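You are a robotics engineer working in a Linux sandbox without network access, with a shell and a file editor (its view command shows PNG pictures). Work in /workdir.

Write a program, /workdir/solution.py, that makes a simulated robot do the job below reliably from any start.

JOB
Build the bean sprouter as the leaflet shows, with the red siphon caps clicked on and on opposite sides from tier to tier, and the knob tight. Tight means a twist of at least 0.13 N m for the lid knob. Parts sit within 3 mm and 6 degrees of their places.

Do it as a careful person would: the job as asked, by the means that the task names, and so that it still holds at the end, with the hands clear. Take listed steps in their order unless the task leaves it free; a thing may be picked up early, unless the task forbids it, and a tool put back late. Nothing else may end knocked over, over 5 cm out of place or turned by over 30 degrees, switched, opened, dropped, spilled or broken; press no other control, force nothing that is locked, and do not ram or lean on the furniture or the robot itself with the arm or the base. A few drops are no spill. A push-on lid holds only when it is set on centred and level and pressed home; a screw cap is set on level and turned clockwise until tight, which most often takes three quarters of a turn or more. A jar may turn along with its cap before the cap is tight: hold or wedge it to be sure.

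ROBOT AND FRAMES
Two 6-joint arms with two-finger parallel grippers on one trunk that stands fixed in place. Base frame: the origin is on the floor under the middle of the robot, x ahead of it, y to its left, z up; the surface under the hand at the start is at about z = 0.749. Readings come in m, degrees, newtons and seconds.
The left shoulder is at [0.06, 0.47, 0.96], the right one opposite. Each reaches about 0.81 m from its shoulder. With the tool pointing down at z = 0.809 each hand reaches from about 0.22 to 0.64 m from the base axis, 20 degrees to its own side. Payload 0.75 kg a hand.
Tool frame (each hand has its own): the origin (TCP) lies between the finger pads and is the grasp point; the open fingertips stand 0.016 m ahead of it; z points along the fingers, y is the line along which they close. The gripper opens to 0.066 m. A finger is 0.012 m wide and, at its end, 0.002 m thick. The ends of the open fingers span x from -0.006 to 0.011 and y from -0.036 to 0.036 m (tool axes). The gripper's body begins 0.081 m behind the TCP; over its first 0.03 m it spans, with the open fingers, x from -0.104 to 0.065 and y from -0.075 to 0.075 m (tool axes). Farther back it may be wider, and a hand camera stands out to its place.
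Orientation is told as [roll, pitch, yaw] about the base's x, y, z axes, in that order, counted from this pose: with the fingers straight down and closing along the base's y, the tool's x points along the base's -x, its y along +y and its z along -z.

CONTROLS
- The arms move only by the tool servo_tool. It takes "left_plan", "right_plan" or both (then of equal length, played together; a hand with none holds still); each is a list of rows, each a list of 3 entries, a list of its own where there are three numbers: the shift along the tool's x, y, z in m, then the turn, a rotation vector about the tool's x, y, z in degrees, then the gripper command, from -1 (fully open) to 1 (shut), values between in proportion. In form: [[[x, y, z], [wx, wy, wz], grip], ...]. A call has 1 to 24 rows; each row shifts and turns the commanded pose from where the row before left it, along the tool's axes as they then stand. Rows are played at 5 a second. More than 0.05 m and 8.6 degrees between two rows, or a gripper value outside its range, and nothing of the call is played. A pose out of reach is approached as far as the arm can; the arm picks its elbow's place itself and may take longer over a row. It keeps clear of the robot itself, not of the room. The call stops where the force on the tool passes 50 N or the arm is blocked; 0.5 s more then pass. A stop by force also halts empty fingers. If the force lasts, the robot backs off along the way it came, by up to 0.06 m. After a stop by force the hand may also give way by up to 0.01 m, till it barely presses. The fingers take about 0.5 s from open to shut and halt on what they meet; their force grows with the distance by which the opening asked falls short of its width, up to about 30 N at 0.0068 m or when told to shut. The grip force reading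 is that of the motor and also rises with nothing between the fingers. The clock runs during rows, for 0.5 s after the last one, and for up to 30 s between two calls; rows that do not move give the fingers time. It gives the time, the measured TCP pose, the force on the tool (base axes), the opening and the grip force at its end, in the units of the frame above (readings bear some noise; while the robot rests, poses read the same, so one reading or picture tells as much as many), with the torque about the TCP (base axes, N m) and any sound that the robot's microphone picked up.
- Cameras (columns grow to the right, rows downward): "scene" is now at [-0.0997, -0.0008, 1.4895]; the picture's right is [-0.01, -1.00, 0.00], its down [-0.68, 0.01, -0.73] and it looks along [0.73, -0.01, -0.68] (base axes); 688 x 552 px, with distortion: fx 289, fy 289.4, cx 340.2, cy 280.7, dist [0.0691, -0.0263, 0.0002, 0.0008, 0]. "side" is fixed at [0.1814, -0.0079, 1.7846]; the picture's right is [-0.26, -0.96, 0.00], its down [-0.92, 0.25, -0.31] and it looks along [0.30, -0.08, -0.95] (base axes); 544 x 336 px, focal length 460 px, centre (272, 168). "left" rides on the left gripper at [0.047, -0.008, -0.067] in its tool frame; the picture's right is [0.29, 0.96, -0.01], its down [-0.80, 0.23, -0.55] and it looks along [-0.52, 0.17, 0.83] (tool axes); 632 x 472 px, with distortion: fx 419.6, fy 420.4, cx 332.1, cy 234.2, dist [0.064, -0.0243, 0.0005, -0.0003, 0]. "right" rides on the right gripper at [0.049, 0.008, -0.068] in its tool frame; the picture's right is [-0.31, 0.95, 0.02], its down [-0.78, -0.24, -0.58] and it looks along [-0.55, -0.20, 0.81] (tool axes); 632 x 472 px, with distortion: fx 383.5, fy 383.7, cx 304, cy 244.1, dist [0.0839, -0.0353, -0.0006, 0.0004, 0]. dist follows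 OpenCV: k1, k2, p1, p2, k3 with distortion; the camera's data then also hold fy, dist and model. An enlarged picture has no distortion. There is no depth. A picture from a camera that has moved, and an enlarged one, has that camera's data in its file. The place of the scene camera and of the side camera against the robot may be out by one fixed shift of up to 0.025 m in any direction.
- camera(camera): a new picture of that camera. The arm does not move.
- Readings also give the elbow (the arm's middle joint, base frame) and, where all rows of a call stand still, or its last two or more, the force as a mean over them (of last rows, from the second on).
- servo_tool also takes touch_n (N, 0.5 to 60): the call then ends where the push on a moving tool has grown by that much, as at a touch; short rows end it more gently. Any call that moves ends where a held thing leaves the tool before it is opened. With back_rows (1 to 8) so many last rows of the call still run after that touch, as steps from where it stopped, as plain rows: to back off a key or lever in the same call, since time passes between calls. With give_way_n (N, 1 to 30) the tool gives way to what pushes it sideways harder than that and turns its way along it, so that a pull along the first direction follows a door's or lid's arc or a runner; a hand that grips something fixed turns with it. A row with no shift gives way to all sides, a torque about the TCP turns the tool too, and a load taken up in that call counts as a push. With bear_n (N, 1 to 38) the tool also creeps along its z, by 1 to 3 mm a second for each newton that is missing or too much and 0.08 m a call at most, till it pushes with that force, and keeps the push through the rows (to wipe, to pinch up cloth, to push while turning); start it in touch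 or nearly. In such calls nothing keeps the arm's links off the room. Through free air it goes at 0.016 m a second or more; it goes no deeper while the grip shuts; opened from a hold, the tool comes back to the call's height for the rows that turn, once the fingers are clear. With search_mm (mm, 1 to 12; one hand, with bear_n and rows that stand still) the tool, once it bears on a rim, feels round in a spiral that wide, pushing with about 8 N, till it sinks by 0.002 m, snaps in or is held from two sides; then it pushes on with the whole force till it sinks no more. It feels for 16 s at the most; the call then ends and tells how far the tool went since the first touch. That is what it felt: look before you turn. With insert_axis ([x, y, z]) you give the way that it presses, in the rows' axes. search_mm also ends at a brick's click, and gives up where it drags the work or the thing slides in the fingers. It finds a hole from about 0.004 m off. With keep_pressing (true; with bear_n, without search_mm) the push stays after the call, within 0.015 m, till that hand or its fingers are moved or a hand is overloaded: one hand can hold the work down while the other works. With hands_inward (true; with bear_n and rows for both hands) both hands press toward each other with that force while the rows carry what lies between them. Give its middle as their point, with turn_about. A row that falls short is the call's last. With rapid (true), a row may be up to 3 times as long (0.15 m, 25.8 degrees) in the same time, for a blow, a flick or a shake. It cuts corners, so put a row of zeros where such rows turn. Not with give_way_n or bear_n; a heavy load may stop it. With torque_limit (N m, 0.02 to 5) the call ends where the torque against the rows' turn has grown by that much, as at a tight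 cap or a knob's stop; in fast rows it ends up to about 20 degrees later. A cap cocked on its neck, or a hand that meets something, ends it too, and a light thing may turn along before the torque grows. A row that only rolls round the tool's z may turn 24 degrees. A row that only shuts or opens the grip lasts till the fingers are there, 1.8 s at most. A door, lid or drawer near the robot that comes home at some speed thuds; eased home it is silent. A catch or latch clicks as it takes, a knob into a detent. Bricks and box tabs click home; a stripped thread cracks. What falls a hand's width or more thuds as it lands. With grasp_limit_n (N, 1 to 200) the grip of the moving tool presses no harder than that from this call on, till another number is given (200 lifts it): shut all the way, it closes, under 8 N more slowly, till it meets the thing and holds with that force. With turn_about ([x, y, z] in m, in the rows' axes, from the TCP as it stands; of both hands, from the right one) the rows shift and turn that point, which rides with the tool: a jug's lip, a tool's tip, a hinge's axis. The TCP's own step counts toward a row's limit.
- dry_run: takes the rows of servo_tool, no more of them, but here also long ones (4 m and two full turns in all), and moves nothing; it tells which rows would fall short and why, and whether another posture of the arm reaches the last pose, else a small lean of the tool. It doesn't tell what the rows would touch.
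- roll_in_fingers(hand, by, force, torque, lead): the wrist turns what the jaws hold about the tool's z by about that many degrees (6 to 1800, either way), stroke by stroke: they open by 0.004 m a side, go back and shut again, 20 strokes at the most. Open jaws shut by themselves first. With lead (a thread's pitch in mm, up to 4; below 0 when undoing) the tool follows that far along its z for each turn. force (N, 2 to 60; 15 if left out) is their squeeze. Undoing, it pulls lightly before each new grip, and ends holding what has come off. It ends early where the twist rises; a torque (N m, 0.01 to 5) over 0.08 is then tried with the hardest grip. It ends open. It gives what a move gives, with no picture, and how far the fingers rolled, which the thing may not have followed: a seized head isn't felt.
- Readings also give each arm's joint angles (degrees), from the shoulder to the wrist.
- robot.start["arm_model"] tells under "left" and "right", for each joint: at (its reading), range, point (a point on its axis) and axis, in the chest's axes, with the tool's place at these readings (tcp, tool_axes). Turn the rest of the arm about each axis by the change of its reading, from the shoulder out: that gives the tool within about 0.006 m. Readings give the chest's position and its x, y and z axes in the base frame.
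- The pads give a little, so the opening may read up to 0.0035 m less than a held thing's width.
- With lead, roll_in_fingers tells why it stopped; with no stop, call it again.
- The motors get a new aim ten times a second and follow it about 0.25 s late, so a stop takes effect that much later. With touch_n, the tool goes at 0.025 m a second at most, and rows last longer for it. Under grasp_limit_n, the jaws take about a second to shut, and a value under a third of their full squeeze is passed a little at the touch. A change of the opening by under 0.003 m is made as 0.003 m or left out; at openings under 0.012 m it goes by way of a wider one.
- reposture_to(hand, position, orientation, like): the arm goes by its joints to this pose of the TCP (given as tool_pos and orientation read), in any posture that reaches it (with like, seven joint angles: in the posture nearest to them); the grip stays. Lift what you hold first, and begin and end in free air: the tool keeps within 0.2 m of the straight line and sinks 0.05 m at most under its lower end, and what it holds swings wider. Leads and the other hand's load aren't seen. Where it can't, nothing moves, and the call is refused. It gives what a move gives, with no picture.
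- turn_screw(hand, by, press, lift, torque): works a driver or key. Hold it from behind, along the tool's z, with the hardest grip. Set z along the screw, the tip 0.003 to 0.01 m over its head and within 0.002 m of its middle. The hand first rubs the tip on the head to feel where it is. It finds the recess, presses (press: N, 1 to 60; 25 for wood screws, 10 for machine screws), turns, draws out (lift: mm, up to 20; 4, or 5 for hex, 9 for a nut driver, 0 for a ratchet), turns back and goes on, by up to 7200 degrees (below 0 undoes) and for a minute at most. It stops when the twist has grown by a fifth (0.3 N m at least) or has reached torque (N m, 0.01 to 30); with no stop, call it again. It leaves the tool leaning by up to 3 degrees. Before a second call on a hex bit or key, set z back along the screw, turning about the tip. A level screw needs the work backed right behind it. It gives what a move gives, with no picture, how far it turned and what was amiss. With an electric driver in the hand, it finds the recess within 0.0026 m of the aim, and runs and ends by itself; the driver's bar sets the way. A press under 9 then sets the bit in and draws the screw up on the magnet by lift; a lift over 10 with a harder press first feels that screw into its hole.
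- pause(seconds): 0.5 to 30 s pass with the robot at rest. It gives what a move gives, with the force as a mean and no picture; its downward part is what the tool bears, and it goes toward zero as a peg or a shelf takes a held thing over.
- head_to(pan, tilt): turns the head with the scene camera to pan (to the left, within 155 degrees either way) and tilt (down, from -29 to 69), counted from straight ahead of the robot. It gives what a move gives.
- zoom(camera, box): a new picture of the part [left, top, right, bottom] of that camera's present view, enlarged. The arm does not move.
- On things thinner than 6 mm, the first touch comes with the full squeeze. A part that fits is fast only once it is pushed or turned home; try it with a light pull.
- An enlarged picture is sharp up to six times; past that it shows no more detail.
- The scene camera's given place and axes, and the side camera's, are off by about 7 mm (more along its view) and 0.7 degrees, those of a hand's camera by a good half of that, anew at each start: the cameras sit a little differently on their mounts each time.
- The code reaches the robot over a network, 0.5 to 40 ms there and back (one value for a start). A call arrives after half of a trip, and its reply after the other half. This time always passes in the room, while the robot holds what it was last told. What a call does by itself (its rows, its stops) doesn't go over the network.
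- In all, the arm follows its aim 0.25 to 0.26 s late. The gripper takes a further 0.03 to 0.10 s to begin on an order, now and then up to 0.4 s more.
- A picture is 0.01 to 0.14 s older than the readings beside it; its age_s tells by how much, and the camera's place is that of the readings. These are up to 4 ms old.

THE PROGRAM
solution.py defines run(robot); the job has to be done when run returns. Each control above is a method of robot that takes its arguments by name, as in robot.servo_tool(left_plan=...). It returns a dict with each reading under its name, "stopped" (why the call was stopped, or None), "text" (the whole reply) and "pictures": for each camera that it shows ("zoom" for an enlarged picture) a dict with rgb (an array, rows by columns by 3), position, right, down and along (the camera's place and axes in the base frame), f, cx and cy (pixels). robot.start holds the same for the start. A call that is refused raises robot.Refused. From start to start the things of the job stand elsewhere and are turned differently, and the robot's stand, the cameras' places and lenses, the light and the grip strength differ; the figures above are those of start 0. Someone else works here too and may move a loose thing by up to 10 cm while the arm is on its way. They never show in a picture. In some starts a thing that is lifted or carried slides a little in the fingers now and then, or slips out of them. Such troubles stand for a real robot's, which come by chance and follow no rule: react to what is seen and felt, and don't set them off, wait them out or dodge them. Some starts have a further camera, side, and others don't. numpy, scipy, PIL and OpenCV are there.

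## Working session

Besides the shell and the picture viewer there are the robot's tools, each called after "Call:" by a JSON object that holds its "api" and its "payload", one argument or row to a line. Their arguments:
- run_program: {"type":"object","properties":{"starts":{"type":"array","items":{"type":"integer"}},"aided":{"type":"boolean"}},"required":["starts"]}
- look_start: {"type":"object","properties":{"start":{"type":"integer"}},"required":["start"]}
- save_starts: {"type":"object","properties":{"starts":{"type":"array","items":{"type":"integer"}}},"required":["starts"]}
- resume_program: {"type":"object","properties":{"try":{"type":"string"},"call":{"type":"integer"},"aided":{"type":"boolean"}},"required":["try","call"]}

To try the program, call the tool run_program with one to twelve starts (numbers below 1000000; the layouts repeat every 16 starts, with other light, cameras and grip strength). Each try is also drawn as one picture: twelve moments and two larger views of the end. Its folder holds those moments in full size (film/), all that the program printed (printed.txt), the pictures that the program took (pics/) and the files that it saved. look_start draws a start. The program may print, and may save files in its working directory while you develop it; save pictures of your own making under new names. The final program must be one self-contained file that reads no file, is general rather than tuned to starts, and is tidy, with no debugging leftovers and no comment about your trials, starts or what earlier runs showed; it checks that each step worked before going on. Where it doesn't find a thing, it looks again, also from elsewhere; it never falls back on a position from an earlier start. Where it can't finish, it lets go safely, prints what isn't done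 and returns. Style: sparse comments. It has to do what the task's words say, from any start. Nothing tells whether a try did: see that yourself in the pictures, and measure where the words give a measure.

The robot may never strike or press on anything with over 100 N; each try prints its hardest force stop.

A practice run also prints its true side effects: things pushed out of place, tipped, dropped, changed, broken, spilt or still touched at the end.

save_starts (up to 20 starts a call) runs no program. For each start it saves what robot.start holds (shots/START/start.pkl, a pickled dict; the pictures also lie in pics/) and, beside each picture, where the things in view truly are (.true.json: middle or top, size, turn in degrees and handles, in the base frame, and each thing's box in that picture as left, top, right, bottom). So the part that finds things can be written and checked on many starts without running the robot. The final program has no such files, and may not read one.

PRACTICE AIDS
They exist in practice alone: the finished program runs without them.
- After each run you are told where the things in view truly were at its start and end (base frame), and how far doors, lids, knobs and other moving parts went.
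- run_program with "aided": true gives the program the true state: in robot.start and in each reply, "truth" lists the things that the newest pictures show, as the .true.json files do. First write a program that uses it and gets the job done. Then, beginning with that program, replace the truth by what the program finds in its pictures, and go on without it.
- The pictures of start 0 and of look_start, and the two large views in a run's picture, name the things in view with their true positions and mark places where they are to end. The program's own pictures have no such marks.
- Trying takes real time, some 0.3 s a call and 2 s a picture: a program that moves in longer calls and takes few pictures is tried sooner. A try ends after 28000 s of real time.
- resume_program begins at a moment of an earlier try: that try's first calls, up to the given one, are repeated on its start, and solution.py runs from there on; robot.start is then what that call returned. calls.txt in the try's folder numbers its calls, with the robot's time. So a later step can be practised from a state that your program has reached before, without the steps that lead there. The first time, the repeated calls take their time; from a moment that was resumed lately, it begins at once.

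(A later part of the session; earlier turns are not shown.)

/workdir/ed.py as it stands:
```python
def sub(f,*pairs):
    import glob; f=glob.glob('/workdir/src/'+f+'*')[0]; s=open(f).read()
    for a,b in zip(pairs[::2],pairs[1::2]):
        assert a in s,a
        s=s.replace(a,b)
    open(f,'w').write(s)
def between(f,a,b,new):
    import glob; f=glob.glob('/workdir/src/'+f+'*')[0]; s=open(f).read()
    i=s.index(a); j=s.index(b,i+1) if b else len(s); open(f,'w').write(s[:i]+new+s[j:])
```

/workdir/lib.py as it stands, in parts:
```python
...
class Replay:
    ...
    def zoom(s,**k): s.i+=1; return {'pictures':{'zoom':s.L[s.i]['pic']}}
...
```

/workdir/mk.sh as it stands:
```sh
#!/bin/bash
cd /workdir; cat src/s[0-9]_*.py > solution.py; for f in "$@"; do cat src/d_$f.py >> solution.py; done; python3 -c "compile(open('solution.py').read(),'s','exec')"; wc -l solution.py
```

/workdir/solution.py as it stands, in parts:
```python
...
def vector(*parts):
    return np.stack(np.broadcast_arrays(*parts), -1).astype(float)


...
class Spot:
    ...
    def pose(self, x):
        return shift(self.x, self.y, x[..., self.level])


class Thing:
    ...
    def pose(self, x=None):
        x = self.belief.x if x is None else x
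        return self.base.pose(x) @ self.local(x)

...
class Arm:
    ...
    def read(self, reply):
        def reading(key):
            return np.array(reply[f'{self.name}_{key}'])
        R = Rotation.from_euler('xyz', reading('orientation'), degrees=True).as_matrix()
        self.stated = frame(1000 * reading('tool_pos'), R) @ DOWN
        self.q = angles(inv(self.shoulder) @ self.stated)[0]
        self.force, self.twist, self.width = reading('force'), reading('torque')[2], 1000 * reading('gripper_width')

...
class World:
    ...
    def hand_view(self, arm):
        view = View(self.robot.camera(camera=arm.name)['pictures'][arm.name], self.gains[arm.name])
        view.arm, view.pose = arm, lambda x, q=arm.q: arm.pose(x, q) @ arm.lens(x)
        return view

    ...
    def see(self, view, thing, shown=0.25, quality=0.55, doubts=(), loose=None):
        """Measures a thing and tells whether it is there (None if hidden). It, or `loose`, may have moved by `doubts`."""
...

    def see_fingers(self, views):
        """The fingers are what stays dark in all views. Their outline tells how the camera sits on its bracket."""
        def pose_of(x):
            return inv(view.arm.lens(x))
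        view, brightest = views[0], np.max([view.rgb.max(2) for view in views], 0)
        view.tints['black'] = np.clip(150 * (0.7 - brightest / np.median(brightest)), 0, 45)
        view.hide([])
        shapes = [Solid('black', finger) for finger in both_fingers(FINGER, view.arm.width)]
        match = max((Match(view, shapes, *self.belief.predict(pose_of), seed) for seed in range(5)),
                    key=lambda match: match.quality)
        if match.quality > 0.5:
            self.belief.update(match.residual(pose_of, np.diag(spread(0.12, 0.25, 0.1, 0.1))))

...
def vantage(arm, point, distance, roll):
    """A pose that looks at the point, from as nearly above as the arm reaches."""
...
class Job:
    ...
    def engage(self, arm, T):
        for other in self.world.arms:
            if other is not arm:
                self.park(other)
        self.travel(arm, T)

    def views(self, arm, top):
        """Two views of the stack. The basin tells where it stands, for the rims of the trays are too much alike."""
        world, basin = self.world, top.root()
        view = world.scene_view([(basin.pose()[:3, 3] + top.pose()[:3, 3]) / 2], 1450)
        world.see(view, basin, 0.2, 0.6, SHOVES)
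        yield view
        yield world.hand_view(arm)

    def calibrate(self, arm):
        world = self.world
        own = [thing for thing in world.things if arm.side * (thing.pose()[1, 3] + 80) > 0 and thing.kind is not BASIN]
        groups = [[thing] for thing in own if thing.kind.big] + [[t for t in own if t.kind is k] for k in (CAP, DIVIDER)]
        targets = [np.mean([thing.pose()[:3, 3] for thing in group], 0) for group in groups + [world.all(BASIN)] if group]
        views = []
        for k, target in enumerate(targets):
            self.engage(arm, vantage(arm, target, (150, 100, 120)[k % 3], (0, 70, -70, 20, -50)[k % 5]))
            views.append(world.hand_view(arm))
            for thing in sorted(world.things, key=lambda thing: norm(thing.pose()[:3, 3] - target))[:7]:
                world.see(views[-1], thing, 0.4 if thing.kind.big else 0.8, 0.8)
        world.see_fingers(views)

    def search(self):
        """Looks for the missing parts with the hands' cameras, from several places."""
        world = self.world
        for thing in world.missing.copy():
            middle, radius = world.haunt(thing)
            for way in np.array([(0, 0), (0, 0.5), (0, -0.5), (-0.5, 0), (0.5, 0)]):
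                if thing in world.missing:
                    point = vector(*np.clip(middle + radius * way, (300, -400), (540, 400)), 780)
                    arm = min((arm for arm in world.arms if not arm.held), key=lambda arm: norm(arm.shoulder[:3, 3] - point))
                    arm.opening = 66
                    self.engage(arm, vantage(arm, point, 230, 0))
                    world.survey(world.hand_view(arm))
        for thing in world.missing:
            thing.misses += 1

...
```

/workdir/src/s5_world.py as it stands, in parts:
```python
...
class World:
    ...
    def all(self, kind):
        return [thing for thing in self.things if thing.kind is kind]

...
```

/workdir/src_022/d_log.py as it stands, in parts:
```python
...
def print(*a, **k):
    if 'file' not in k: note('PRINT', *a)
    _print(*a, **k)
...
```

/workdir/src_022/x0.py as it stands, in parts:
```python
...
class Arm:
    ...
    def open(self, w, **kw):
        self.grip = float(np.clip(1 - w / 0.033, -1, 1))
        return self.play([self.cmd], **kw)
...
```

Call:
{"api": "run_program", "payload": {
  "starts": [64,65,66,67,68,69,70,71,72,73,74,75]
}}

```text
start 64: the program ran to its end; ended at 794 s after 747 calls; force stops 0; side effects: none; picture: runs/025_start64/film.png
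truly, at the start (base frame, m): sprouter basin middle [0.501, -0.119, 0.772], turned 106.0 degrees; seed tray middle [0.527, 0.276, 0.788], turned 31.0 degrees; seed divider middle [0.575, -0.252, 0.781], turned 95.0 degrees; seed tray middle [0.521, 0.121, 0.788], turned 91.0 degrees; seed divider middle [0.572, -0.319, 0.781], turned 103.0 degrees; seed tray middle [0.392, 0.121, 0.788], turned 176.0 degrees; seed divider middle [0.594, -0.378, 0.781], turned -128.0 degrees; water tank middle [0.444, -0.449, 0.789], turned -90.0 degrees; sprouter lid middle [0.371, 0.252, 0.783], turned -100.0 degrees; siphon cap middle [0.363, -0.284, 0.778], turned 17.0 degrees; siphon cap middle [0.392, -0.323, 0.778], turned -41.0 degrees; siphon cap middle [0.425, -0.274, 0.778], turned -115.0 degrees; siphon cap middle [0.437, -0.326, 0.778], turned 171.0 degrees; lid knob middle [0.562, -0.429, 0.778], turned 116.0 degrees; fittings board middle [0.507, -0.362, 0.763], turned -77.0 degrees; seed tray board middle [0.455, 0.195, 0.758], turned -96.0 degrees
truly, at the end (base frame, m): sprouter basin middle [0.36, -0.063, 0.772], turned 90.0 degrees; seed tray middle [0.361, -0.063, 0.844], turned -91.0 degrees; seed divider middle [0.361, -0.075, 0.878], turned 89.0 degrees; seed tray middle [0.361, -0.064, 0.878], turned 89.0 degrees; seed divider middle [0.361, -0.052, 0.844], turned 89.0 degrees; seed tray middle [0.36, -0.063, 0.809], turned 90.0 degrees; seed divider middle [0.361, -0.075, 0.809], turned -90.0 degrees; water tank middle [0.361, -0.064, 0.913], turned -92.0 degrees; sprouter lid middle [0.361, -0.064, 0.942], turned -93.0 degrees; siphon cap middle [0.36, -0.091, 0.91], turned 30.0 degrees; siphon cap middle [0.36, -0.036, 0.806], turned -6.0 degrees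; siphon cap middle [0.361, -0.037, 0.876], turned -83.0 degrees; siphon cap middle [0.36, -0.09, 0.841], turned -160.0 degrees; lid knob middle [0.361, -0.064, 0.956], turned 177.0 degrees; kitchen scale tare button middle [0.327, 0.412, 0.768], slid to -0.0 (shut 0.0, open 0.002); kitchen scale middle [0.396, 0.487, 0.758], turned -75.0 degrees
truly, parts that move: kitchen scale tare button slides from 0 (shut) to 2 (open) mm: -0 at the start, -0 to -0 on the way, -0 at the end
The sprouter is built.

start 65: the program ran to its end; ended at 757 s after 732 calls; force stops 0; side effects: none; picture: runs/025_start65/film.png
truly, at the start (base frame, m): sprouter basin middle [0.448, -0.24, 0.77], turned 1.0 degrees; seed tray middle [0.418, 0.076, 0.789], turned -33.0 degrees; seed divider middle [0.512, -0.352, 0.779], turned -94.0 degrees; seed tray middle [0.43, 0.224, 0.789], turned -61.0 degrees; seed divider middle [0.527, -0.397, 0.779], turned 76.0 degrees; seed tray middle [0.596, 0.183, 0.789], turned -34.0 degrees; seed divider middle [0.509, -0.449, 0.779], turned 77.0 degrees; water tank middle [0.583, 0.03, 0.789], turned -104.0 degrees; sprouter lid middle [0.418, -0.5, 0.782], turned 159.0 degrees; siphon cap middle [0.324, -0.363, 0.777], turned -21.0 degrees; siphon cap middle [0.363, -0.391, 0.777], turned 33.0 degrees; siphon cap middle [0.387, -0.356, 0.777], turned 151.0 degrees; siphon cap middle [0.411, -0.393, 0.777], turned -73.0 degrees; lid knob middle [0.496, -0.532, 0.777], turned -26.0 degrees; fittings board middle [0.458, -0.45, 0.762], turned -84.0 degrees; seed tray board middle [0.511, 0.134, 0.759], turned -98.0 degrees
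truly, at the end (base frame, m): sprouter basin middle [0.361, -0.08, 0.77], turned -2.0 degrees; seed tray middle [0.361, -0.08, 0.807], turned 88.0 degrees; seed divider middle [0.361, -0.069, 0.84], turned -93.0 degrees; seed tray middle [0.361, -0.081, 0.874], turned 87.0 degrees; seed divider middle [0.36, -0.091, 0.807], turned 88.0 degrees; seed tray middle [0.361, -0.081, 0.84], turned -93.0 degrees; seed divider middle [0.36, -0.092, 0.874], turned 87.0 degrees; water tank middle [0.361, -0.081, 0.907], turned -94.0 degrees; sprouter lid middle [0.361, -0.081, 0.936], turned 175.0 degrees; siphon cap middle [0.359, -0.107, 0.837], turned 8.0 degrees; siphon cap middle [0.362, -0.055, 0.871], turned 71.0 degrees; siphon cap middle [0.359, -0.107, 0.904], turned 174.0 degrees; siphon cap middle [0.362, -0.054, 0.804], turned -33.0 degrees; lid knob middle [0.361, -0.081, 0.949], turned -135.0 degrees; kitchen scale tare button middle [0.437, 0.459, 0.767], slid to -0.0 (shut 0.0, open 0.002); fittings board middle [0.458, -0.45, 0.762], turned -84.0 degrees
truly, parts that move: kitchen scale tare button slides from 0 (shut) to 2 (open) mm: -0 at the start, -0 to -0 on the way, -0 at the end
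The sprouter is built.

start 66: the program ran to its end; ended at 793 s after 754 calls; force stops 0; side effects: none; picture: runs/025_start66/film.png
truly, at the start (base frame, m): sprouter basin middle [0.426, -0.062, 0.765], turned 164.0 degrees; seed tray middle [0.333, 0.175, 0.783], turned 70.0 degrees; seed divider middle [0.475, -0.224, 0.775], turned 86.0 degrees; seed tray middle [0.477, 0.322, 0.783], turned 158.0 degrees; seed divider middle [0.447, -0.279, 0.775], turned -52.0 degrees; seed tray middle [0.325, 0.323, 0.783], turned 98.0 degrees; seed divider middle [0.456, -0.353, 0.775], turned 89.0 degrees; water tank middle [0.485, 0.185, 0.783], turned -18.0 degrees; sprouter lid middle [0.326, -0.364, 0.778], turned 75.0 degrees; siphon cap middle [0.302, -0.17, 0.772], turned -86.0 degrees; siphon cap middle [0.288, -0.255, 0.772], turned -53.0 degrees; siphon cap middle [0.352, -0.178, 0.772], turned 95.0 degrees; siphon cap middle [0.37, -0.222, 0.772], turned -52.0 degrees; lid knob middle [0.46, -0.402, 0.772], turned 78.0 degrees; fittings board middle [0.395, -0.3, 0.756], turned -94.0 degrees; seed tray board middle [0.409, 0.248, 0.751], turned -97.0 degrees
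truly, at the end (base frame, m): sprouter basin middle [0.307, -0.03, 0.765], turned -180.0 degrees; seed tray middle [0.306, -0.031, 0.877], turned 89.0 degrees; seed divider middle [0.306, -0.042, 0.805], turned 90.0 degrees; seed tray middle [0.307, -0.03, 0.805], turned 90.0 degrees; seed divider middle [0.306, -0.042, 0.877], turned -91.0 degrees; seed tray middle [0.306, -0.03, 0.841], turned -91.0 degrees; seed divider middle [0.306, -0.018, 0.841], turned 89.0 degrees; water tank middle [0.306, -0.031, 0.914], turned -91.0 degrees; sprouter lid middle [0.305, -0.032, 0.944], turned 89.0 degrees; siphon cap middle [0.305, -0.059, 0.911], turned -74.0 degrees; siphon cap middle [0.306, -0.059, 0.838], turned -38.0 degrees; siphon cap middle [0.307, -0.002, 0.802], turned 107.0 degrees; siphon cap middle [0.306, -0.002, 0.874], turned -35.0 degrees; lid knob middle [0.305, -0.032, 0.959], turned -159.0 degrees; kitchen scale tare button middle [0.332, 0.543, 0.76], slid to -0.0 (shut 0.0, open 0.002); kitchen scale middle [0.42, 0.594, 0.75], turned -92.0 degrees
truly, parts that move: kitchen scale tare button slides from 0 (shut) to 2 (open) mm: -0 at the start, -0 to -0 on the way, -0 at the end
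Setback: the siphon cap is not where it was
The sprouter is built.

start 67: the program ran to its end; ended at 719 s after 691 calls; force stops 0; side effects: none; picture: runs/025_start67/film.png
truly, at the start (base frame, m): sprouter basin middle [0.507, -0.046, 0.764], turned -14.0 degrees; seed tray middle [0.531, 0.324, 0.782], turned 38.0 degrees; seed divider middle [0.514, -0.258, 0.773], turned 103.0 degrees; seed tray middle [0.377, 0.33, 0.782], turned 169.0 degrees; seed divider middle [0.503, -0.301, 0.773], turned 116.0 degrees; seed tray middle [0.499, 0.175, 0.782], turned 76.0 degrees; seed divider middle [0.493, -0.335, 0.773], turned 100.0 degrees; water tank middle [0.369, 0.198, 0.782], turned -9.0 degrees; sprouter lid middle [0.329, -0.394, 0.775], turned -86.0 degrees; siphon cap middle [0.346, -0.21, 0.77], turned -83.0 degrees; siphon cap middle [0.311, -0.289, 0.77], turned 73.0 degrees; siphon cap middle [0.385, -0.205, 0.77], turned -58.0 degrees; siphon cap middle [0.385, -0.255, 0.77], turned -119.0 degrees; lid knob middle [0.475, -0.433, 0.77], turned -171.0 degrees; fittings board middle [0.426, -0.331, 0.755], turned -95.0 degrees; seed tray board middle [0.447, 0.265, 0.751], turned -98.0 degrees
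truly, at the end (base frame, m): sprouter basin middle [0.317, -0.028, 0.764], turned -3.0 degrees; seed tray middle [0.318, -0.027, 0.835], turned -94.0 degrees; seed divider middle [0.318, -0.039, 0.801], turned 86.0 degrees; seed tray middle [0.318, -0.027, 0.87], turned 86.0 degrees; seed divider middle [0.318, -0.015, 0.835], turned 86.0 degrees; seed tray middle [0.318, -0.027, 0.801], turned 86.0 degrees; seed divider middle [0.317, -0.038, 0.87], turned 86.0 degrees; water tank middle [0.318, -0.027, 0.904], turned -95.0 degrees; sprouter lid middle [0.318, -0.026, 0.933], turned -6.0 degrees; siphon cap middle [0.316, -0.053, 0.901], turned -72.0 degrees; siphon cap middle [0.316, -0.054, 0.832], turned 86.0 degrees; siphon cap middle [0.32, 0.0, 0.867], turned -31.0 degrees; siphon cap middle [0.319, -0.001, 0.798], turned -101.0 degrees; lid knob middle [0.318, -0.026, 0.947], turned -12.0 degrees; kitchen scale tare button middle [0.37, 0.549, 0.76], slid to -0.0 (shut 0.0, open 0.002); kitchen scale middle [0.458, 0.601, 0.75], turned -92.0 degrees
truly, parts that move: kitchen scale tare button slides from 0 (shut) to 2 (open) mm: -0 at the start, -0 to -0 on the way, -0 at the end
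The sprouter is built.

start 68: the program ran to its end; ended at 807 s after 754 calls; force stops 0; side effects: none; picture: runs/025_start68/film.png
truly, at the start (base frame, m): sprouter basin middle [0.505, -0.048, 0.774], turned -168.0 degrees; seed tray middle [0.39, 0.106, 0.791], turned 87.0 degrees; seed divider middle [0.531, -0.341, 0.784], turned -67.0 degrees; seed tray middle [0.374, 0.268, 0.791], turned 18.0 degrees; seed divider middle [0.555, -0.391, 0.784], turned -48.0 degrees; seed tray middle [0.513, 0.293, 0.791], turned -87.0 degrees; seed divider middle [0.548, -0.457, 0.784], turned 95.0 degrees; water tank middle [0.529, 0.125, 0.791], turned 3.0 degrees; sprouter lid middle [0.413, -0.494, 0.787], turned 134.0 degrees; siphon cap middle [0.36, -0.342, 0.781], turned -126.0 degrees; siphon cap middle [0.336, -0.367, 0.781], turned -38.0 degrees; siphon cap middle [0.419, -0.304, 0.781], turned 131.0 degrees; siphon cap middle [0.418, -0.353, 0.781], turned -59.0 degrees; lid knob middle [0.521, -0.526, 0.781], turned 77.0 degrees; seed tray board middle [0.459, 0.201, 0.759], turned -84.0 degrees; fittings board middle [0.478, -0.427, 0.764], turned -86.0 degrees
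truly, at the end (base frame, m): sprouter basin middle [0.35, -0.072, 0.774], turned -95.0 degrees; seed tray middle [0.349, -0.073, 0.891], turned 85.0 degrees; seed divider middle [0.348, -0.085, 0.815], turned -95.0 degrees; seed tray middle [0.35, -0.073, 0.815], turned 85.0 degrees; seed divider middle [0.347, -0.085, 0.891], turned -95.0 degrees; seed tray middle [0.349, -0.073, 0.853], turned -95.0 degrees; seed divider middle [0.35, -0.06, 0.853], turned 85.0 degrees; water tank middle [0.349, -0.073, 0.929], turned -96.0 degrees; sprouter lid middle [0.349, -0.073, 0.961], turned 174.0 degrees; siphon cap middle [0.347, -0.102, 0.85], turned -101.0 degrees; siphon cap middle [0.346, -0.103, 0.926], turned -16.0 degrees; siphon cap middle [0.352, -0.043, 0.812], turned 158.0 degrees; siphon cap middle [0.352, -0.044, 0.888], turned -21.0 degrees; lid knob middle [0.349, -0.073, 0.977], turned -15.0 degrees; kitchen scale tare button middle [0.369, 0.493, 0.767], slid to -0.0 (shut 0.0, open 0.002); kitchen scale middle [0.455, 0.549, 0.757], turned -89.0 degrees
truly, parts that move: kitchen scale tare button slides from 0 (shut) to 2 (open) mm: -0 at the start, -0 to -0 on the way, -0 at the end
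The sprouter is built.

start 69: the program ran to its end; ended at 834 s after 789 calls; force stops 0; side effects: none; picture: runs/025_start69/film.png
truly, at the start (base frame, m): sprouter basin middle [0.523, -0.116, 0.772], turned 44.0 degrees; seed tray middle [0.363, 0.111, 0.789], turned 105.0 degrees; seed divider middle [0.573, -0.301, 0.782], turned 99.0 degrees; seed tray middle [0.344, 0.245, 0.789], turned -160.0 degrees; seed divider middle [0.579, -0.338, 0.782], turned 109.0 degrees; seed tray middle [0.515, 0.132, 0.789], turned 3.0 degrees; seed divider middle [0.578, -0.407, 0.782], turned -115.0 degrees; water tank middle [0.494, 0.289, 0.789], turned -160.0 degrees; sprouter lid middle [0.419, -0.428, 0.785], turned 70.0 degrees; siphon cap middle [0.367, -0.262, 0.779], turned -34.0 degrees; siphon cap middle [0.362, -0.315, 0.779], turned 10.0 degrees; siphon cap middle [0.424, -0.277, 0.779], turned -91.0 degrees; siphon cap middle [0.43, -0.333, 0.779], turned -1.0 degrees; lid knob middle [0.566, -0.446, 0.779], turned 84.0 degrees; seed tray board middle [0.427, 0.197, 0.757], turned -84.0 degrees; fittings board middle [0.493, -0.377, 0.762], turned -85.0 degrees
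truly, at the end (base frame, m): sprouter basin middle [0.348, -0.072, 0.772], turned 84.0 degrees; seed tray middle [0.347, -0.073, 0.89], turned -97.0 degrees; seed divider middle [0.349, -0.06, 0.813], turned 84.0 degrees; seed tray middle [0.347, -0.073, 0.851], turned 83.0 degrees; seed divider middle [0.348, -0.06, 0.89], turned 83.0 degrees; seed tray middle [0.348, -0.073, 0.813], turned -96.0 degrees; seed divider middle [0.345, -0.085, 0.851], turned -97.0 degrees; water tank middle [0.347, -0.073, 0.928], turned 83.0 degrees; sprouter lid middle [0.346, -0.073, 0.96], turned 82.0 degrees; siphon cap middle [0.351, -0.043, 0.848], turned -20.0 degrees; siphon cap middle [0.344, -0.102, 0.81], turned 30.0 degrees; siphon cap middle [0.35, -0.044, 0.925], turned -66.0 degrees; siphon cap middle [0.343, -0.103, 0.886], turned 31.0 degrees; lid knob middle [0.346, -0.073, 0.976], turned -68.0 degrees; kitchen scale tare button middle [0.318, 0.494, 0.765], slid to -0.0 (shut 0.0, open 0.002); kitchen scale middle [0.398, 0.558, 0.755], turned -84.0 degrees
truly, parts that move: kitchen scale tare button slides from 0 (shut) to 2 (open) mm: -0 at the start, -0 to -0 on the way, -0 at the end
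Setback: the lid knob is not where it was
The sprouter is built.

start 70: the program ran to its end; ended at 760 s after 730 calls; force stops 0; side effects: none; picture: runs/025_start70/film.png
truly, at the start (base frame, m): sprouter basin middle [0.547, 0.002, 0.779], turned 120.0 degrees; seed tray middle [0.309, 0.288, 0.796], turned 8.0 degrees; seed divider middle [0.546, -0.132, 0.789], turned -88.0 degrees; seed tray middle [0.303, 0.422, 0.796], turned -86.0 degrees; seed divider middle [0.559, -0.2, 0.789], turned -109.0 degrees; seed tray middle [0.408, -0.298, 0.797], turned -159.0 degrees; seed divider middle [0.554, -0.259, 0.789], turned -116.0 degrees; water tank middle [0.474, 0.45, 0.796], turned -90.0 degrees; sprouter lid middle [0.484, 0.286, 0.79], turned 28.0 degrees; siphon cap middle [0.364, -0.142, 0.786], turned -44.0 degrees; siphon cap middle [0.343, -0.2, 0.786], turned -141.0 degrees; siphon cap middle [0.403, -0.143, 0.786], turned 12.0 degrees; siphon cap middle [0.404, -0.184, 0.786], turned 83.0 degrees; lid knob middle [0.568, -0.326, 0.786], turned 157.0 degrees; fittings board middle [0.478, -0.245, 0.77], turned -76.0 degrees; seed tray board middle [0.408, 0.357, 0.765], turned -85.0 degrees
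truly, at the end (base frame, m): sprouter basin middle [0.335, -0.024, 0.779], turned 86.0 degrees; seed tray middle [0.335, -0.024, 0.818], turned 86.0 degrees; seed divider middle [0.334, -0.036, 0.889], turned -96.0 degrees; seed tray middle [0.335, -0.024, 0.853], turned -95.0 degrees; seed divider middle [0.336, -0.012, 0.853], turned -95.0 degrees; seed tray middle [0.335, -0.024, 0.889], turned 84.0 degrees; seed divider middle [0.335, -0.036, 0.817], turned -94.0 degrees; water tank middle [0.335, -0.024, 0.925], turned -96.0 degrees; sprouter lid middle [0.335, -0.024, 0.956], turned -7.0 degrees; siphon cap middle [0.332, -0.052, 0.923], turned 161.0 degrees; siphon cap middle [0.332, -0.052, 0.851], turned -131.0 degrees; siphon cap middle [0.337, 0.004, 0.887], turned -46.0 degrees; siphon cap middle [0.337, 0.004, 0.815], turned 100.0 degrees; lid knob middle [0.335, -0.024, 0.971], turned -80.0 degrees; kitchen scale tare button middle [0.298, 0.613, 0.774], slid to -0.0 (shut 0.0, open 0.002); kitchen scale middle [0.377, 0.677, 0.764], turned -84.0 degrees
truly, parts that move: kitchen scale tare button slides from 0 (shut) to 2 (open) mm: -0 at the start, -0 to -0 on the way, -0 at the end
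The sprouter is built.

start 71: the program ran to its end; ended at 775 s after 733 calls; force stops 0; side effects: none; picture: runs/025_start71/film.png
truly, at the start (base frame, m): sprouter basin middle [0.483, -0.13, 0.764], turned -23.0 degrees; seed tray middle [0.555, 0.225, 0.781], turned 27.0 degrees; seed divider middle [0.505, -0.275, 0.773], turned -56.0 degrees; seed tray middle [0.391, 0.1, 0.781], turned 73.0 degrees; seed divider middle [0.494, -0.326, 0.773], turned 89.0 degrees; seed tray middle [0.517, 0.047, 0.781], turned 68.0 degrees; seed divider middle [0.493, -0.376, 0.773], turned 110.0 degrees; water tank middle [0.39, 0.243, 0.781], turned -90.0 degrees; sprouter lid middle [0.343, -0.402, 0.776], turned 164.0 degrees; siphon cap middle [0.3, -0.258, 0.771], turned 46.0 degrees; siphon cap middle [0.299, -0.301, 0.771], turned 135.0 degrees; siphon cap middle [0.36, -0.266, 0.771], turned 85.0 degrees; siphon cap middle [0.375, -0.322, 0.771], turned -137.0 degrees; lid knob middle [0.497, -0.415, 0.771], turned -139.0 degrees; seed tray board middle [0.471, 0.151, 0.751], turned -95.0 degrees; fittings board middle [0.423, -0.351, 0.755], turned -91.0 degrees
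truly, at the end (base frame, m): sprouter basin middle [0.33, -0.064, 0.764], turned -3.0 degrees; seed tray middle [0.329, -0.065, 0.835], turned -94.0 degrees; seed divider middle [0.329, -0.076, 0.869], turned -95.0 degrees; seed tray middle [0.329, -0.065, 0.869], turned 85.0 degrees; seed divider middle [0.329, -0.076, 0.801], turned 87.0 degrees; seed tray middle [0.329, -0.065, 0.801], turned 87.0 degrees; seed divider middle [0.33, -0.053, 0.835], turned 86.0 degrees; water tank middle [0.329, -0.065, 0.903], turned -95.0 degrees; sprouter lid middle [0.329, -0.065, 0.932], turned 174.0 degrees; siphon cap middle [0.331, -0.038, 0.798], turned 64.0 degrees; siphon cap middle [0.326, -0.092, 0.9], turned 146.0 degrees; siphon cap middle [0.331, -0.039, 0.866], turned 108.0 degrees; siphon cap middle [0.327, -0.091, 0.832], turned -113.0 degrees; lid knob middle [0.329, -0.065, 0.946], turned 0.0 degrees; kitchen scale tare button middle [0.403, 0.511, 0.76], slid to -0.0 (shut 0.0, open 0.002); fittings board middle [0.423, -0.352, 0.755], turned -91.0 degrees
truly, parts that move: kitchen scale tare button slides from 0 (shut) to 2 (open) mm: -0 at the start, -0 to -0 on the way, -0 at the end
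The sprouter is built.

start 72: the program ran to its end; ended at 815 s after 799 calls; force stops 0; side effects: none; picture: runs/025_start72/film.png
truly, at the start (base frame, m): sprouter basin middle [0.531, 0.052, 0.782], turned 104.0 degrees; seed tray middle [0.387, 0.336, 0.801], turned 97.0 degrees; seed divider middle [0.587, -0.273, 0.792], turned -62.0 degrees; seed tray middle [0.558, 0.35, 0.801], turned -160.0 degrees; seed divider middle [0.605, -0.317, 0.792], turned 106.0 degrees; seed tray middle [0.584, 0.199, 0.801], turned 96.0 degrees; seed divider middle [0.587, -0.374, 0.792], turned -76.0 degrees; water tank middle [0.431, 0.183, 0.801], turned 9.0 degrees; sprouter lid middle [0.416, -0.393, 0.795], turned -63.0 degrees; siphon cap middle [0.443, -0.212, 0.789], turned -12.0 degrees; siphon cap middle [0.427, -0.284, 0.789], turned -132.0 degrees; siphon cap middle [0.481, -0.216, 0.789], turned 102.0 degrees; siphon cap middle [0.467, -0.297, 0.789], turned -162.0 degrees; lid knob middle [0.556, -0.434, 0.789], turned -58.0 degrees; fittings board middle [0.526, -0.341, 0.773], turned -94.0 degrees; seed tray board middle [0.487, 0.268, 0.768], turned -84.0 degrees
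truly, at the end (base frame, m): sprouter basin middle [0.399, -0.087, 0.782], turned 90.0 degrees; seed tray middle [0.398, -0.087, 0.823], turned 179.0 degrees; seed divider middle [0.386, -0.088, 0.86], turned -1.0 degrees; seed tray middle [0.398, -0.087, 0.897], turned 178.0 degrees; seed divider middle [0.41, -0.089, 0.897], turned 178.0 degrees; seed tray middle [0.398, -0.087, 0.86], turned -1.0 degrees; seed divider middle [0.411, -0.088, 0.823], turned -1.0 degrees; water tank middle [0.398, -0.087, 0.934], turned -3.0 degrees; sprouter lid middle [0.398, -0.088, 0.966], turned -3.0 degrees; siphon cap middle [0.369, -0.086, 0.819], turned 13.0 degrees; siphon cap middle [0.427, -0.089, 0.931], turned -125.0 degrees; siphon cap middle [0.427, -0.088, 0.857], turned 129.0 degrees; siphon cap middle [0.369, -0.086, 0.894], turned -130.0 degrees; lid knob middle [0.398, -0.088, 0.981], turned 168.0 degrees; kitchen scale tare button middle [0.392, 0.532, 0.776], slid to -0.0 (shut 0.0, open 0.002); kitchen scale middle [0.475, 0.592, 0.766], turned -86.0 degrees
truly, parts that move: kitchen scale tare button slides from 0 (shut) to 2 (open) mm: -0 at the start, -0 to -0 on the way, -0 at the end
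The sprouter is built.

start 73: the program did not end by itself; ended at 462 s after 477 calls; force stops 0; side effects: sprout siphon2 is still touched; picture: runs/025_start73/film.png
truly, at the start (base frame, m): sprouter basin middle [0.469, -0.155, 0.777], turned -163.0 degrees; seed tray middle [0.515, 0.222, 0.795], turned 166.0 degrees; seed divider middle [0.543, -0.307, 0.787], turned 112.0 degrees; seed tray middle [0.387, 0.234, 0.795], turned -112.0 degrees; seed divider middle [0.513, -0.372, 0.787], turned 123.0 degrees; seed tray middle [0.515, 0.082, 0.795], turned -56.0 degrees; seed divider middle [0.55, -0.404, 0.787], turned 112.0 degrees; water tank middle [0.379, -0.457, 0.794], turned -129.0 degrees; sprouter lid middle [0.371, 0.085, 0.79], turned 93.0 degrees; siphon cap middle [0.335, -0.311, 0.784], turned -55.0 degrees; siphon cap middle [0.369, -0.357, 0.784], turned -11.0 degrees; siphon cap middle [0.405, -0.31, 0.784], turned 82.0 degrees; siphon cap middle [0.4, -0.339, 0.784], turned -21.0 degrees; lid knob middle [0.521, -0.493, 0.784], turned 59.0 degrees; fittings board middle [0.46, -0.405, 0.769], turned -83.0 degrees; seed tray board middle [0.451, 0.163, 0.764], turned -99.0 degrees
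truly, at the end (base frame, m): sprouter basin middle [0.356, -0.072, 0.777], turned 178.0 degrees; seed tray middle [0.356, -0.072, 0.815], turned 178.0 degrees; seed divider middle [0.344, -0.072, 0.849], turned 178.0 degrees; seed tray middle [0.355, -0.072, 0.884], turned 177.0 degrees; seed divider middle [0.367, -0.072, 0.815], turned 178.0 degrees; seed tray middle [0.355, -0.072, 0.849], turned -2.0 degrees; seed divider middle [0.367, -0.073, 0.884], turned 177.0 degrees; water tank middle [0.354, -0.072, 0.918], turned -3.0 degrees; sprouter lid middle [0.371, 0.085, 0.79], turned 93.0 degrees; siphon cap middle [0.329, -0.071, 0.812], turned -13.0 degrees; siphon cap middle [0.381, -0.073, 0.92], turned 15.0 degrees; siphon cap middle [0.382, -0.073, 0.846], turned 154.0 degrees; siphon cap middle [0.328, -0.071, 0.881], turned -18.0 degrees; lid knob middle [0.521, -0.493, 0.784], turned 59.0 degrees; seed tray board middle [0.451, 0.163, 0.764], turned -99.0 degrees; kitchen scale tare button middle [0.351, 0.463, 0.773], slid to -0.0 (shut 0.0, open 0.002)
truly, parts that move: kitchen scale tare button slides from 0 (shut) to 2 (open) mm: -0 at the start, -0 to -0 on the way, -0 at the end

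start 74: the program ran to its end; ended at 760 s after 750 calls; force stops 0; side effects: none; picture: runs/025_start74/film.png
truly, at the start (base frame, m): sprouter basin middle [0.398, 0.054, 0.773], turned 128.0 degrees; seed tray middle [0.304, -0.273, 0.79], turned -179.0 degrees; seed divider middle [0.412, -0.14, 0.782], turned 109.0 degrees; seed tray middle [0.314, 0.391, 0.792], turned 165.0 degrees; seed divider middle [0.435, -0.198, 0.782], turned 87.0 degrees; seed tray middle [0.471, 0.334, 0.792], turned -100.0 degrees; seed divider middle [0.438, -0.237, 0.782], turned 61.0 degrees; water tank middle [0.417, 0.215, 0.792], turned 176.0 degrees; sprouter lid middle [0.297, 0.239, 0.787], turned 86.0 degrees; siphon cap middle [0.268, -0.108, 0.779], turned 35.0 degrees; siphon cap middle [0.252, -0.189, 0.779], turned -89.0 degrees; siphon cap middle [0.304, -0.138, 0.779], turned -60.0 degrees; siphon cap middle [0.306, -0.191, 0.779], turned 130.0 degrees; lid knob middle [0.4, -0.29, 0.779], turned -168.0 degrees; fittings board middle [0.356, -0.214, 0.764], turned -89.0 degrees; seed tray board middle [0.38, 0.293, 0.761], turned -100.0 degrees
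truly, at the end (base frame, m): sprouter basin middle [0.286, -0.003, 0.773], turned 88.0 degrees; seed tray middle [0.286, -0.004, 0.878], turned -94.0 degrees; seed divider middle [0.287, 0.008, 0.81], turned 87.0 degrees; seed tray middle [0.286, -0.004, 0.844], turned 87.0 degrees; seed divider middle [0.285, -0.015, 0.844], turned 87.0 degrees; seed tray middle [0.286, -0.003, 0.81], turned -92.0 degrees; seed divider middle [0.286, 0.008, 0.878], turned 86.0 degrees; water tank middle [0.285, -0.004, 0.912], turned 86.0 degrees; sprouter lid middle [0.285, -0.004, 0.941], turned 85.0 degrees; siphon cap middle [0.285, -0.03, 0.807], turned 33.0 degrees; siphon cap middle [0.284, -0.03, 0.875], turned -73.0 degrees; siphon cap middle [0.287, 0.023, 0.909], turned -46.0 degrees; siphon cap middle [0.287, 0.023, 0.841], turned 143.0 degrees; lid knob middle [0.285, -0.004, 0.955], turned -1.0 degrees; kitchen scale tare button middle [0.253, 0.634, 0.769], slid to -0.0 (shut 0.0, open 0.002); porridge oats box middle [0.508, -0.603, 0.861], turned -28.0 degrees
truly, parts that move: kitchen scale tare button slides from 0 (shut) to 2 (open) mm: -0 at the start, -0 to -0 on the way, -0 at the end
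The sprouter is built.

start 75: the program ran to its end; ended at 762 s after 739 calls; force stops 0; side effects: none; picture: runs/025_start75/film.png
truly, at the start (base frame, m): sprouter basin middle [0.461, 0.086, 0.769], turned 45.0 degrees; seed tray middle [0.356, 0.299, 0.785], turned -72.0 degrees; seed divider middle [0.464, -0.182, 0.779], turned -119.0 degrees; seed tray middle [0.357, 0.468, 0.785], turned 4.0 degrees; seed divider middle [0.483, -0.238, 0.779], turned -117.0 degrees; seed tray middle [0.5, 0.297, 0.785], turned 172.0 degrees; seed divider middle [0.491, -0.293, 0.779], turned 74.0 degrees; water tank middle [0.485, 0.434, 0.785], turned 88.0 degrees; sprouter lid middle [0.335, -0.341, 0.781], turned 104.0 degrees; siphon cap middle [0.315, -0.175, 0.776], turned -7.0 degrees; siphon cap middle [0.314, -0.205, 0.776], turned 3.0 degrees; siphon cap middle [0.379, -0.159, 0.776], turned -169.0 degrees; siphon cap middle [0.373, -0.232, 0.776], turned 156.0 degrees; lid knob middle [0.501, -0.35, 0.776], turned -15.0 degrees; fittings board middle [0.415, -0.271, 0.76], turned -89.0 degrees; seed tray board middle [0.422, 0.385, 0.754], turned -90.0 degrees
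truly, at the end (base frame, m): sprouter basin middle [0.315, -0.028, 0.769], turned -3.0 degrees; seed tray middle [0.315, -0.028, 0.808], turned -94.0 degrees; seed divider middle [0.316, -0.016, 0.808], turned -94.0 degrees; seed tray middle [0.315, -0.028, 0.88], turned -95.0 degrees; seed divider middle [0.314, -0.04, 0.844], turned -94.0 degrees; seed tray middle [0.315, -0.028, 0.844], turned 86.0 degrees; seed divider middle [0.317, -0.017, 0.88], turned 85.0 degrees; water tank middle [0.315, -0.028, 0.916], turned 84.0 degrees; sprouter lid middle [0.315, -0.029, 0.947], turned 84.0 degrees; siphon cap middle [0.312, -0.056, 0.877], turned 3.0 degrees; siphon cap middle [0.318, 0.0, 0.913], turned 5.0 degrees; siphon cap middle [0.313, -0.057, 0.805], turned -158.0 degrees; siphon cap middle [0.317, 0.0, 0.841], turned 153.0 degrees; lid knob middle [0.315, -0.029, 0.962], turned -89.0 degrees; kitchen scale tare button middle [0.321, 0.594, 0.764], slid to -0.0 (shut 0.0, open 0.002); kitchen scale middle [0.406, 0.651, 0.753], turned -89.0 degrees
truly, parts that move: kitchen scale tare button slides from 0 (shut) to 2 (open) mm: -0 at the start, -0 to -0 on the way, -0 at the end
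The sprouter is built.
```

Call:
{"api": "run_program", "payload": {
  "starts": [66,69,73],
  "aided": true
}}

```text
start 66: the program ran to its end; ended at 775 s after 741 calls; force stops 0; side effects: none; picture: runs/026_start66/film.png
truly, at the start (base frame, m): sprouter basin middle [0.426, -0.062, 0.765], turned 164.0 degrees; seed tray middle [0.333, 0.175, 0.783], turned 70.0 degrees; seed divider middle [0.475, -0.224, 0.775], turned 86.0 degrees; seed tray middle [0.477, 0.322, 0.783], turned 158.0 degrees; seed divider middle [0.447, -0.279, 0.775], turned -52.0 degrees; seed tray middle [0.325, 0.323, 0.783], turned 98.0 degrees; seed divider middle [0.456, -0.353, 0.775], turned 89.0 degrees; water tank middle [0.485, 0.185, 0.783], turned -18.0 degrees; sprouter lid middle [0.326, -0.364, 0.778], turned 75.0 degrees; siphon cap middle [0.302, -0.17, 0.772], turned -86.0 degrees; siphon cap middle [0.288, -0.255, 0.772], turned -53.0 degrees; siphon cap middle [0.352, -0.178, 0.772], turned 95.0 degrees; siphon cap middle [0.37, -0.222, 0.772], turned -52.0 degrees; lid knob middle [0.46, -0.402, 0.772], turned 78.0 degrees; fittings board middle [0.395, -0.3, 0.756], turned -94.0 degrees; seed tray board middle [0.409, 0.248, 0.751], turned -97.0 degrees
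truly, at the end (base frame, m): sprouter basin middle [0.309, -0.029, 0.765], turned 178.0 degrees; seed tray middle [0.308, -0.03, 0.877], turned 86.0 degrees; seed divider middle [0.309, -0.041, 0.805], turned 87.0 degrees; seed tray middle [0.309, -0.029, 0.805], turned 87.0 degrees; seed divider middle [0.307, -0.042, 0.877], turned -94.0 degrees; seed tray middle [0.308, -0.03, 0.841], turned -93.0 degrees; seed divider middle [0.309, -0.017, 0.841], turned 87.0 degrees; water tank middle [0.308, -0.03, 0.914], turned -94.0 degrees; sprouter lid middle [0.307, -0.03, 0.944], turned 85.0 degrees; siphon cap middle [0.31, -0.001, 0.802], turned -75.0 degrees; siphon cap middle [0.31, -0.002, 0.874], turned -37.0 degrees; siphon cap middle [0.305, -0.058, 0.911], turned 104.0 degrees; siphon cap middle [0.307, -0.058, 0.838], turned -36.0 degrees; lid knob middle [0.307, -0.03, 0.959], turned 109.0 degrees; kitchen scale tare button middle [0.332, 0.543, 0.76], slid to -0.0 (shut 0.0, open 0.002); kitchen scale middle [0.42, 0.594, 0.75], turned -92.0 degrees
truly, parts that move: kitchen scale tare button slides from 0 (shut) to 2 (open) mm: -0 at the start, -0 to -0 on the way, -0 at the end
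The sprouter is built.

start 69: the program ran to its end; ended at 805 s after 748 calls; force stops 0; side effects: none; picture: runs/026_start69/film.png
truly, at the start (base frame, m): sprouter basin middle [0.523, -0.116, 0.772], turned 44.0 degrees; seed tray middle [0.363, 0.111, 0.789], turned 105.0 degrees; seed divider middle [0.573, -0.301, 0.782], turned 99.0 degrees; seed tray middle [0.344, 0.245, 0.789], turned -160.0 degrees; seed divider middle [0.579, -0.338, 0.782], turned 109.0 degrees; seed tray middle [0.515, 0.132, 0.789], turned 3.0 degrees; seed divider middle [0.578, -0.407, 0.782], turned -115.0 degrees; water tank middle [0.494, 0.289, 0.789], turned -160.0 degrees; sprouter lid middle [0.419, -0.428, 0.785], turned 70.0 degrees; siphon cap middle [0.367, -0.262, 0.779], turned -34.0 degrees; siphon cap middle [0.362, -0.315, 0.779], turned 10.0 degrees; siphon cap middle [0.424, -0.277, 0.779], turned -91.0 degrees; siphon cap middle [0.43, -0.333, 0.779], turned -1.0 degrees; lid knob middle [0.566, -0.446, 0.779], turned 84.0 degrees; seed tray board middle [0.427, 0.197, 0.757], turned -84.0 degrees; fittings board middle [0.493, -0.377, 0.762], turned -85.0 degrees
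truly, at the end (base frame, m): sprouter basin middle [0.344, -0.069, 0.772], turned 90.0 degrees; seed tray middle [0.344, -0.07, 0.89], turned -91.0 degrees; seed divider middle [0.345, -0.056, 0.813], turned 89.0 degrees; seed tray middle [0.344, -0.07, 0.851], turned 89.0 degrees; seed divider middle [0.343, -0.058, 0.89], turned 89.0 degrees; seed tray middle [0.344, -0.069, 0.813], turned -91.0 degrees; seed divider middle [0.344, -0.082, 0.851], turned -91.0 degrees; water tank middle [0.343, -0.07, 0.928], turned 88.0 degrees; sprouter lid middle [0.343, -0.07, 0.96], turned 87.0 degrees; siphon cap middle [0.343, -0.1, 0.886], turned -18.0 degrees; siphon cap middle [0.345, -0.04, 0.848], turned 38.0 degrees; siphon cap middle [0.344, -0.041, 0.925], turned -71.0 degrees; siphon cap middle [0.344, -0.099, 0.81], turned 32.0 degrees; lid knob middle [0.343, -0.07, 0.976], turned 25.0 degrees; kitchen scale tare button middle [0.318, 0.494, 0.765], slid to -0.0 (shut 0.0, open 0.002); kitchen scale middle [0.398, 0.558, 0.755], turned -84.0 degrees
truly, parts that move: kitchen scale tare button slides from 0 (shut) to 2 (open) mm: -0 at the start, -0 to -0 on the way, -0 at the end
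The sprouter is built.

start 73: the program ran to its end; ended at 747 s after 716 calls; force stops 0; side effects: none; picture: runs/026_start73/film.png
truly, at the start (base frame, m): sprouter basin middle [0.469, -0.155, 0.777], turned -163.0 degrees; seed tray middle [0.515, 0.222, 0.795], turned 166.0 degrees; seed divider middle [0.543, -0.307, 0.787], turned 112.0 degrees; seed tray middle [0.387, 0.234, 0.795], turned -112.0 degrees; seed divider middle [0.513, -0.372, 0.787], turned 123.0 degrees; seed tray middle [0.515, 0.082, 0.795], turned -56.0 degrees; seed divider middle [0.55, -0.404, 0.787], turned 112.0 degrees; water tank middle [0.379, -0.457, 0.794], turned -129.0 degrees; sprouter lid middle [0.371, 0.085, 0.79], turned 93.0 degrees; siphon cap middle [0.335, -0.311, 0.784], turned -55.0 degrees; siphon cap middle [0.369, -0.357, 0.784], turned -11.0 degrees; siphon cap middle [0.405, -0.31, 0.784], turned 82.0 degrees; siphon cap middle [0.4, -0.339, 0.784], turned -21.0 degrees; lid knob middle [0.521, -0.493, 0.784], turned 59.0 degrees; fittings board middle [0.46, -0.405, 0.769], turned -83.0 degrees; seed tray board middle [0.451, 0.163, 0.764], turned -99.0 degrees
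truly, at the end (base frame, m): sprouter basin middle [0.354, -0.069, 0.777], turned 176.0 degrees; seed tray middle [0.354, -0.069, 0.815], turned 176.0 degrees; seed divider middle [0.343, -0.069, 0.849], turned 175.0 degrees; seed tray middle [0.355, -0.07, 0.884], turned 175.0 degrees; seed divider middle [0.366, -0.07, 0.815], turned 176.0 degrees; seed tray middle [0.355, -0.069, 0.849], turned -5.0 degrees; seed divider middle [0.366, -0.071, 0.884], turned 175.0 degrees; water tank middle [0.355, -0.07, 0.918], turned -6.0 degrees; sprouter lid middle [0.355, -0.07, 0.948], turned 83.0 degrees; siphon cap middle [0.328, -0.067, 0.812], turned -31.0 degrees; siphon cap middle [0.381, -0.072, 0.846], turned 43.0 degrees; siphon cap middle [0.382, -0.073, 0.915], turned 99.0 degrees; siphon cap middle [0.328, -0.067, 0.881], turned 54.0 degrees; lid knob middle [0.355, -0.07, 0.962], turned -170.0 degrees; kitchen scale tare button middle [0.351, 0.463, 0.773], slid to -0.0 (shut 0.0, open 0.002); kitchen scale middle [0.437, 0.518, 0.763], turned -90.0 degrees
truly, parts that move: kitchen scale tare button slides from 0 (shut) to 2 (open) mm: -0 at the start, -0 to -0 on the way, -0 at the end
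The sprouter is built.
```

```bash
cd /workdir && grep MEM runs/026_start73/log.txt | sed -n '1p;5p;$p'; cat > sb.py <<'EOF'
# sb.py RUN... : around each setback of a clean run: two pictures before, and the table tile before/after
import sys,glob,cv2,numpy as np
rows=[]
for name in sys.argv[1:]:
    d=glob.glob(f'runs/{name}*')[0]
    calls=[l.split() for l in open(d+'/calls.txt')]
    ns=[int(c[0]) for c in calls if c[3] in('camera','zoom')]
    fs=sorted([f for f in glob.glob(d+'/pics/*.png') if '/000_' not in f],key=lambda f:int(f.split('/')[-1].split('_')[0]))
    F=dict(zip(ns,fs)); tv=[n for n in F if all('zoom' in F.get(k,'') for k in (n,n-1,n-2))]
    for a,n in zip(tv,tv[1:]):
        pre=[k for k in ns if k<n-2][-2:]; print(name,pre,n)
        ims=[cv2.resize(cv2.imread(F[k]),(400,300),interpolation=cv2.INTER_AREA) for k in pre+[a,n]]
        rows.append(np.uint8((np.hstack(ims)/255)**.8*255))
cv2.imwrite('pics/m.png',np.vstack(rows))
EOF
python3 sb.py 025_start66 025_start69
```

```text
[39 62s]   width 1.9 MEM ['299740', '255672']
[198 209s]   width 1.9 MEM ['299740', '255764']
[558 537s]   width 27.4 MEM ['299740', '254760']
025_start66 [465, 469] 475
025_start69 [581, 585] 592
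```

View /workdir/pics/m.png

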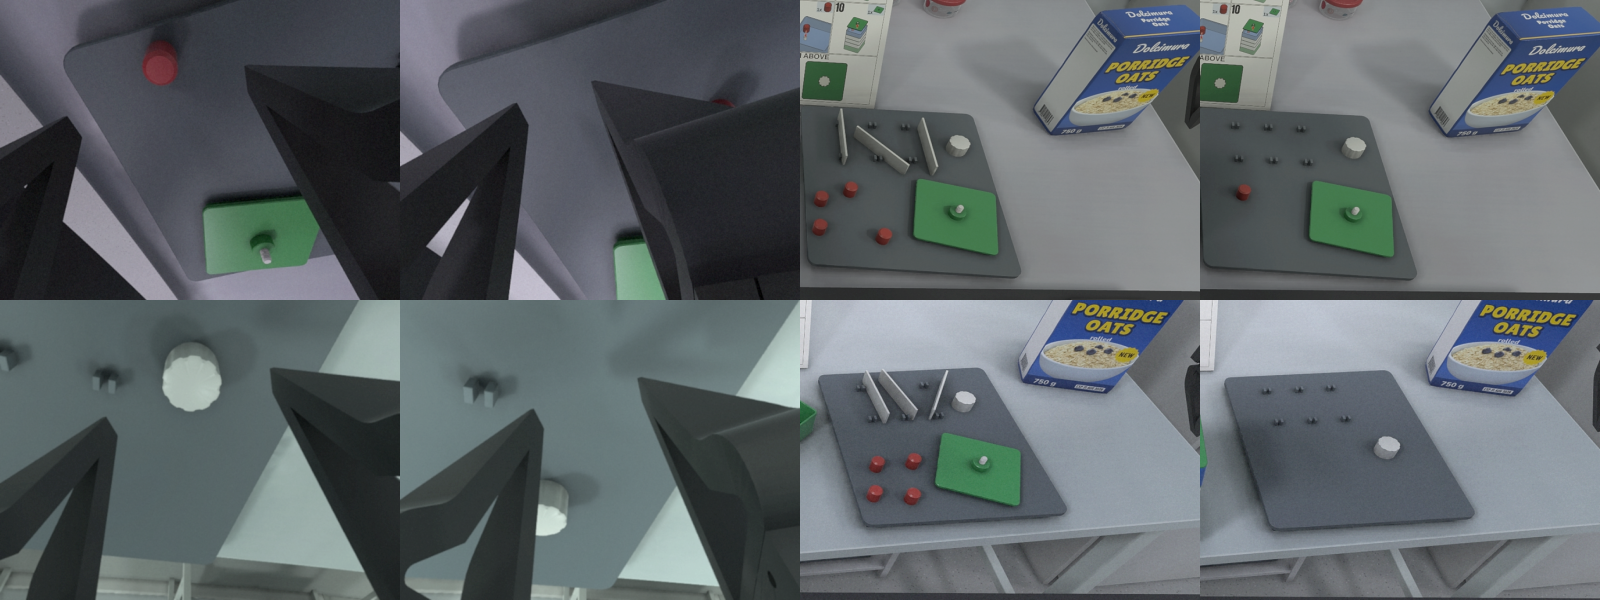

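```bash
cd /workdir && python3 - <<'EOF'
exec(open('ed.py').read())
between('s7', "        views = []\n", "    def search", '''        brightest = 0
        for k, target in enumerate(targets or [vector(420, 250 * arm.side, 780)]):
            self.engage(arm, vantage(arm, target, (150, 100, 120)[k % 3], (0, 70, -70, 20, -50)[k % 5]))
            view = world.hand_view(arm)
            brightest = np.maximum(brightest, view.rgb.max(2))
            for thing in sorted(world.things, key=lambda thing: norm(thing.pose()[:3, 3] - target))[:7]:
                world.see(view, thing, 0.4 if thing.kind.big else 0.8, 0.8)
        world.see_fingers(view, brightest)

''')
sub('s5', "def see_fingers(self, views):", "def see_fingers(self, view, brightest):",
    "        view, brightest = views[0], np.max([view.rgb.max(2) for view in views], 0)\n", "")
import cv2, numpy as np, glob
ims=[]
for s in (64,65,67,68,70,72,74,75):
    f=sorted(glob.glob(f'runs/025_start{s}/pics/*zoom.png'))[1]
    ims.append(cv2.resize(cv2.imread(f)[:330],None,fx=.58,fy=.58,interpolation=cv2.INTER_AREA))
cv2.imwrite('pics/m.png',np.vstack([np.hstack([i[:190,:395] for i in ims[k:k+4]]) for k in (0,4)]))
EOF
./mk.sh; python3 -m pyflakes solution.py 2>&1 | head; awk 'length>125' solution.py | wc -l
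```

```text
1378 solution.py
python3.13: No module named pyflakes
1
```

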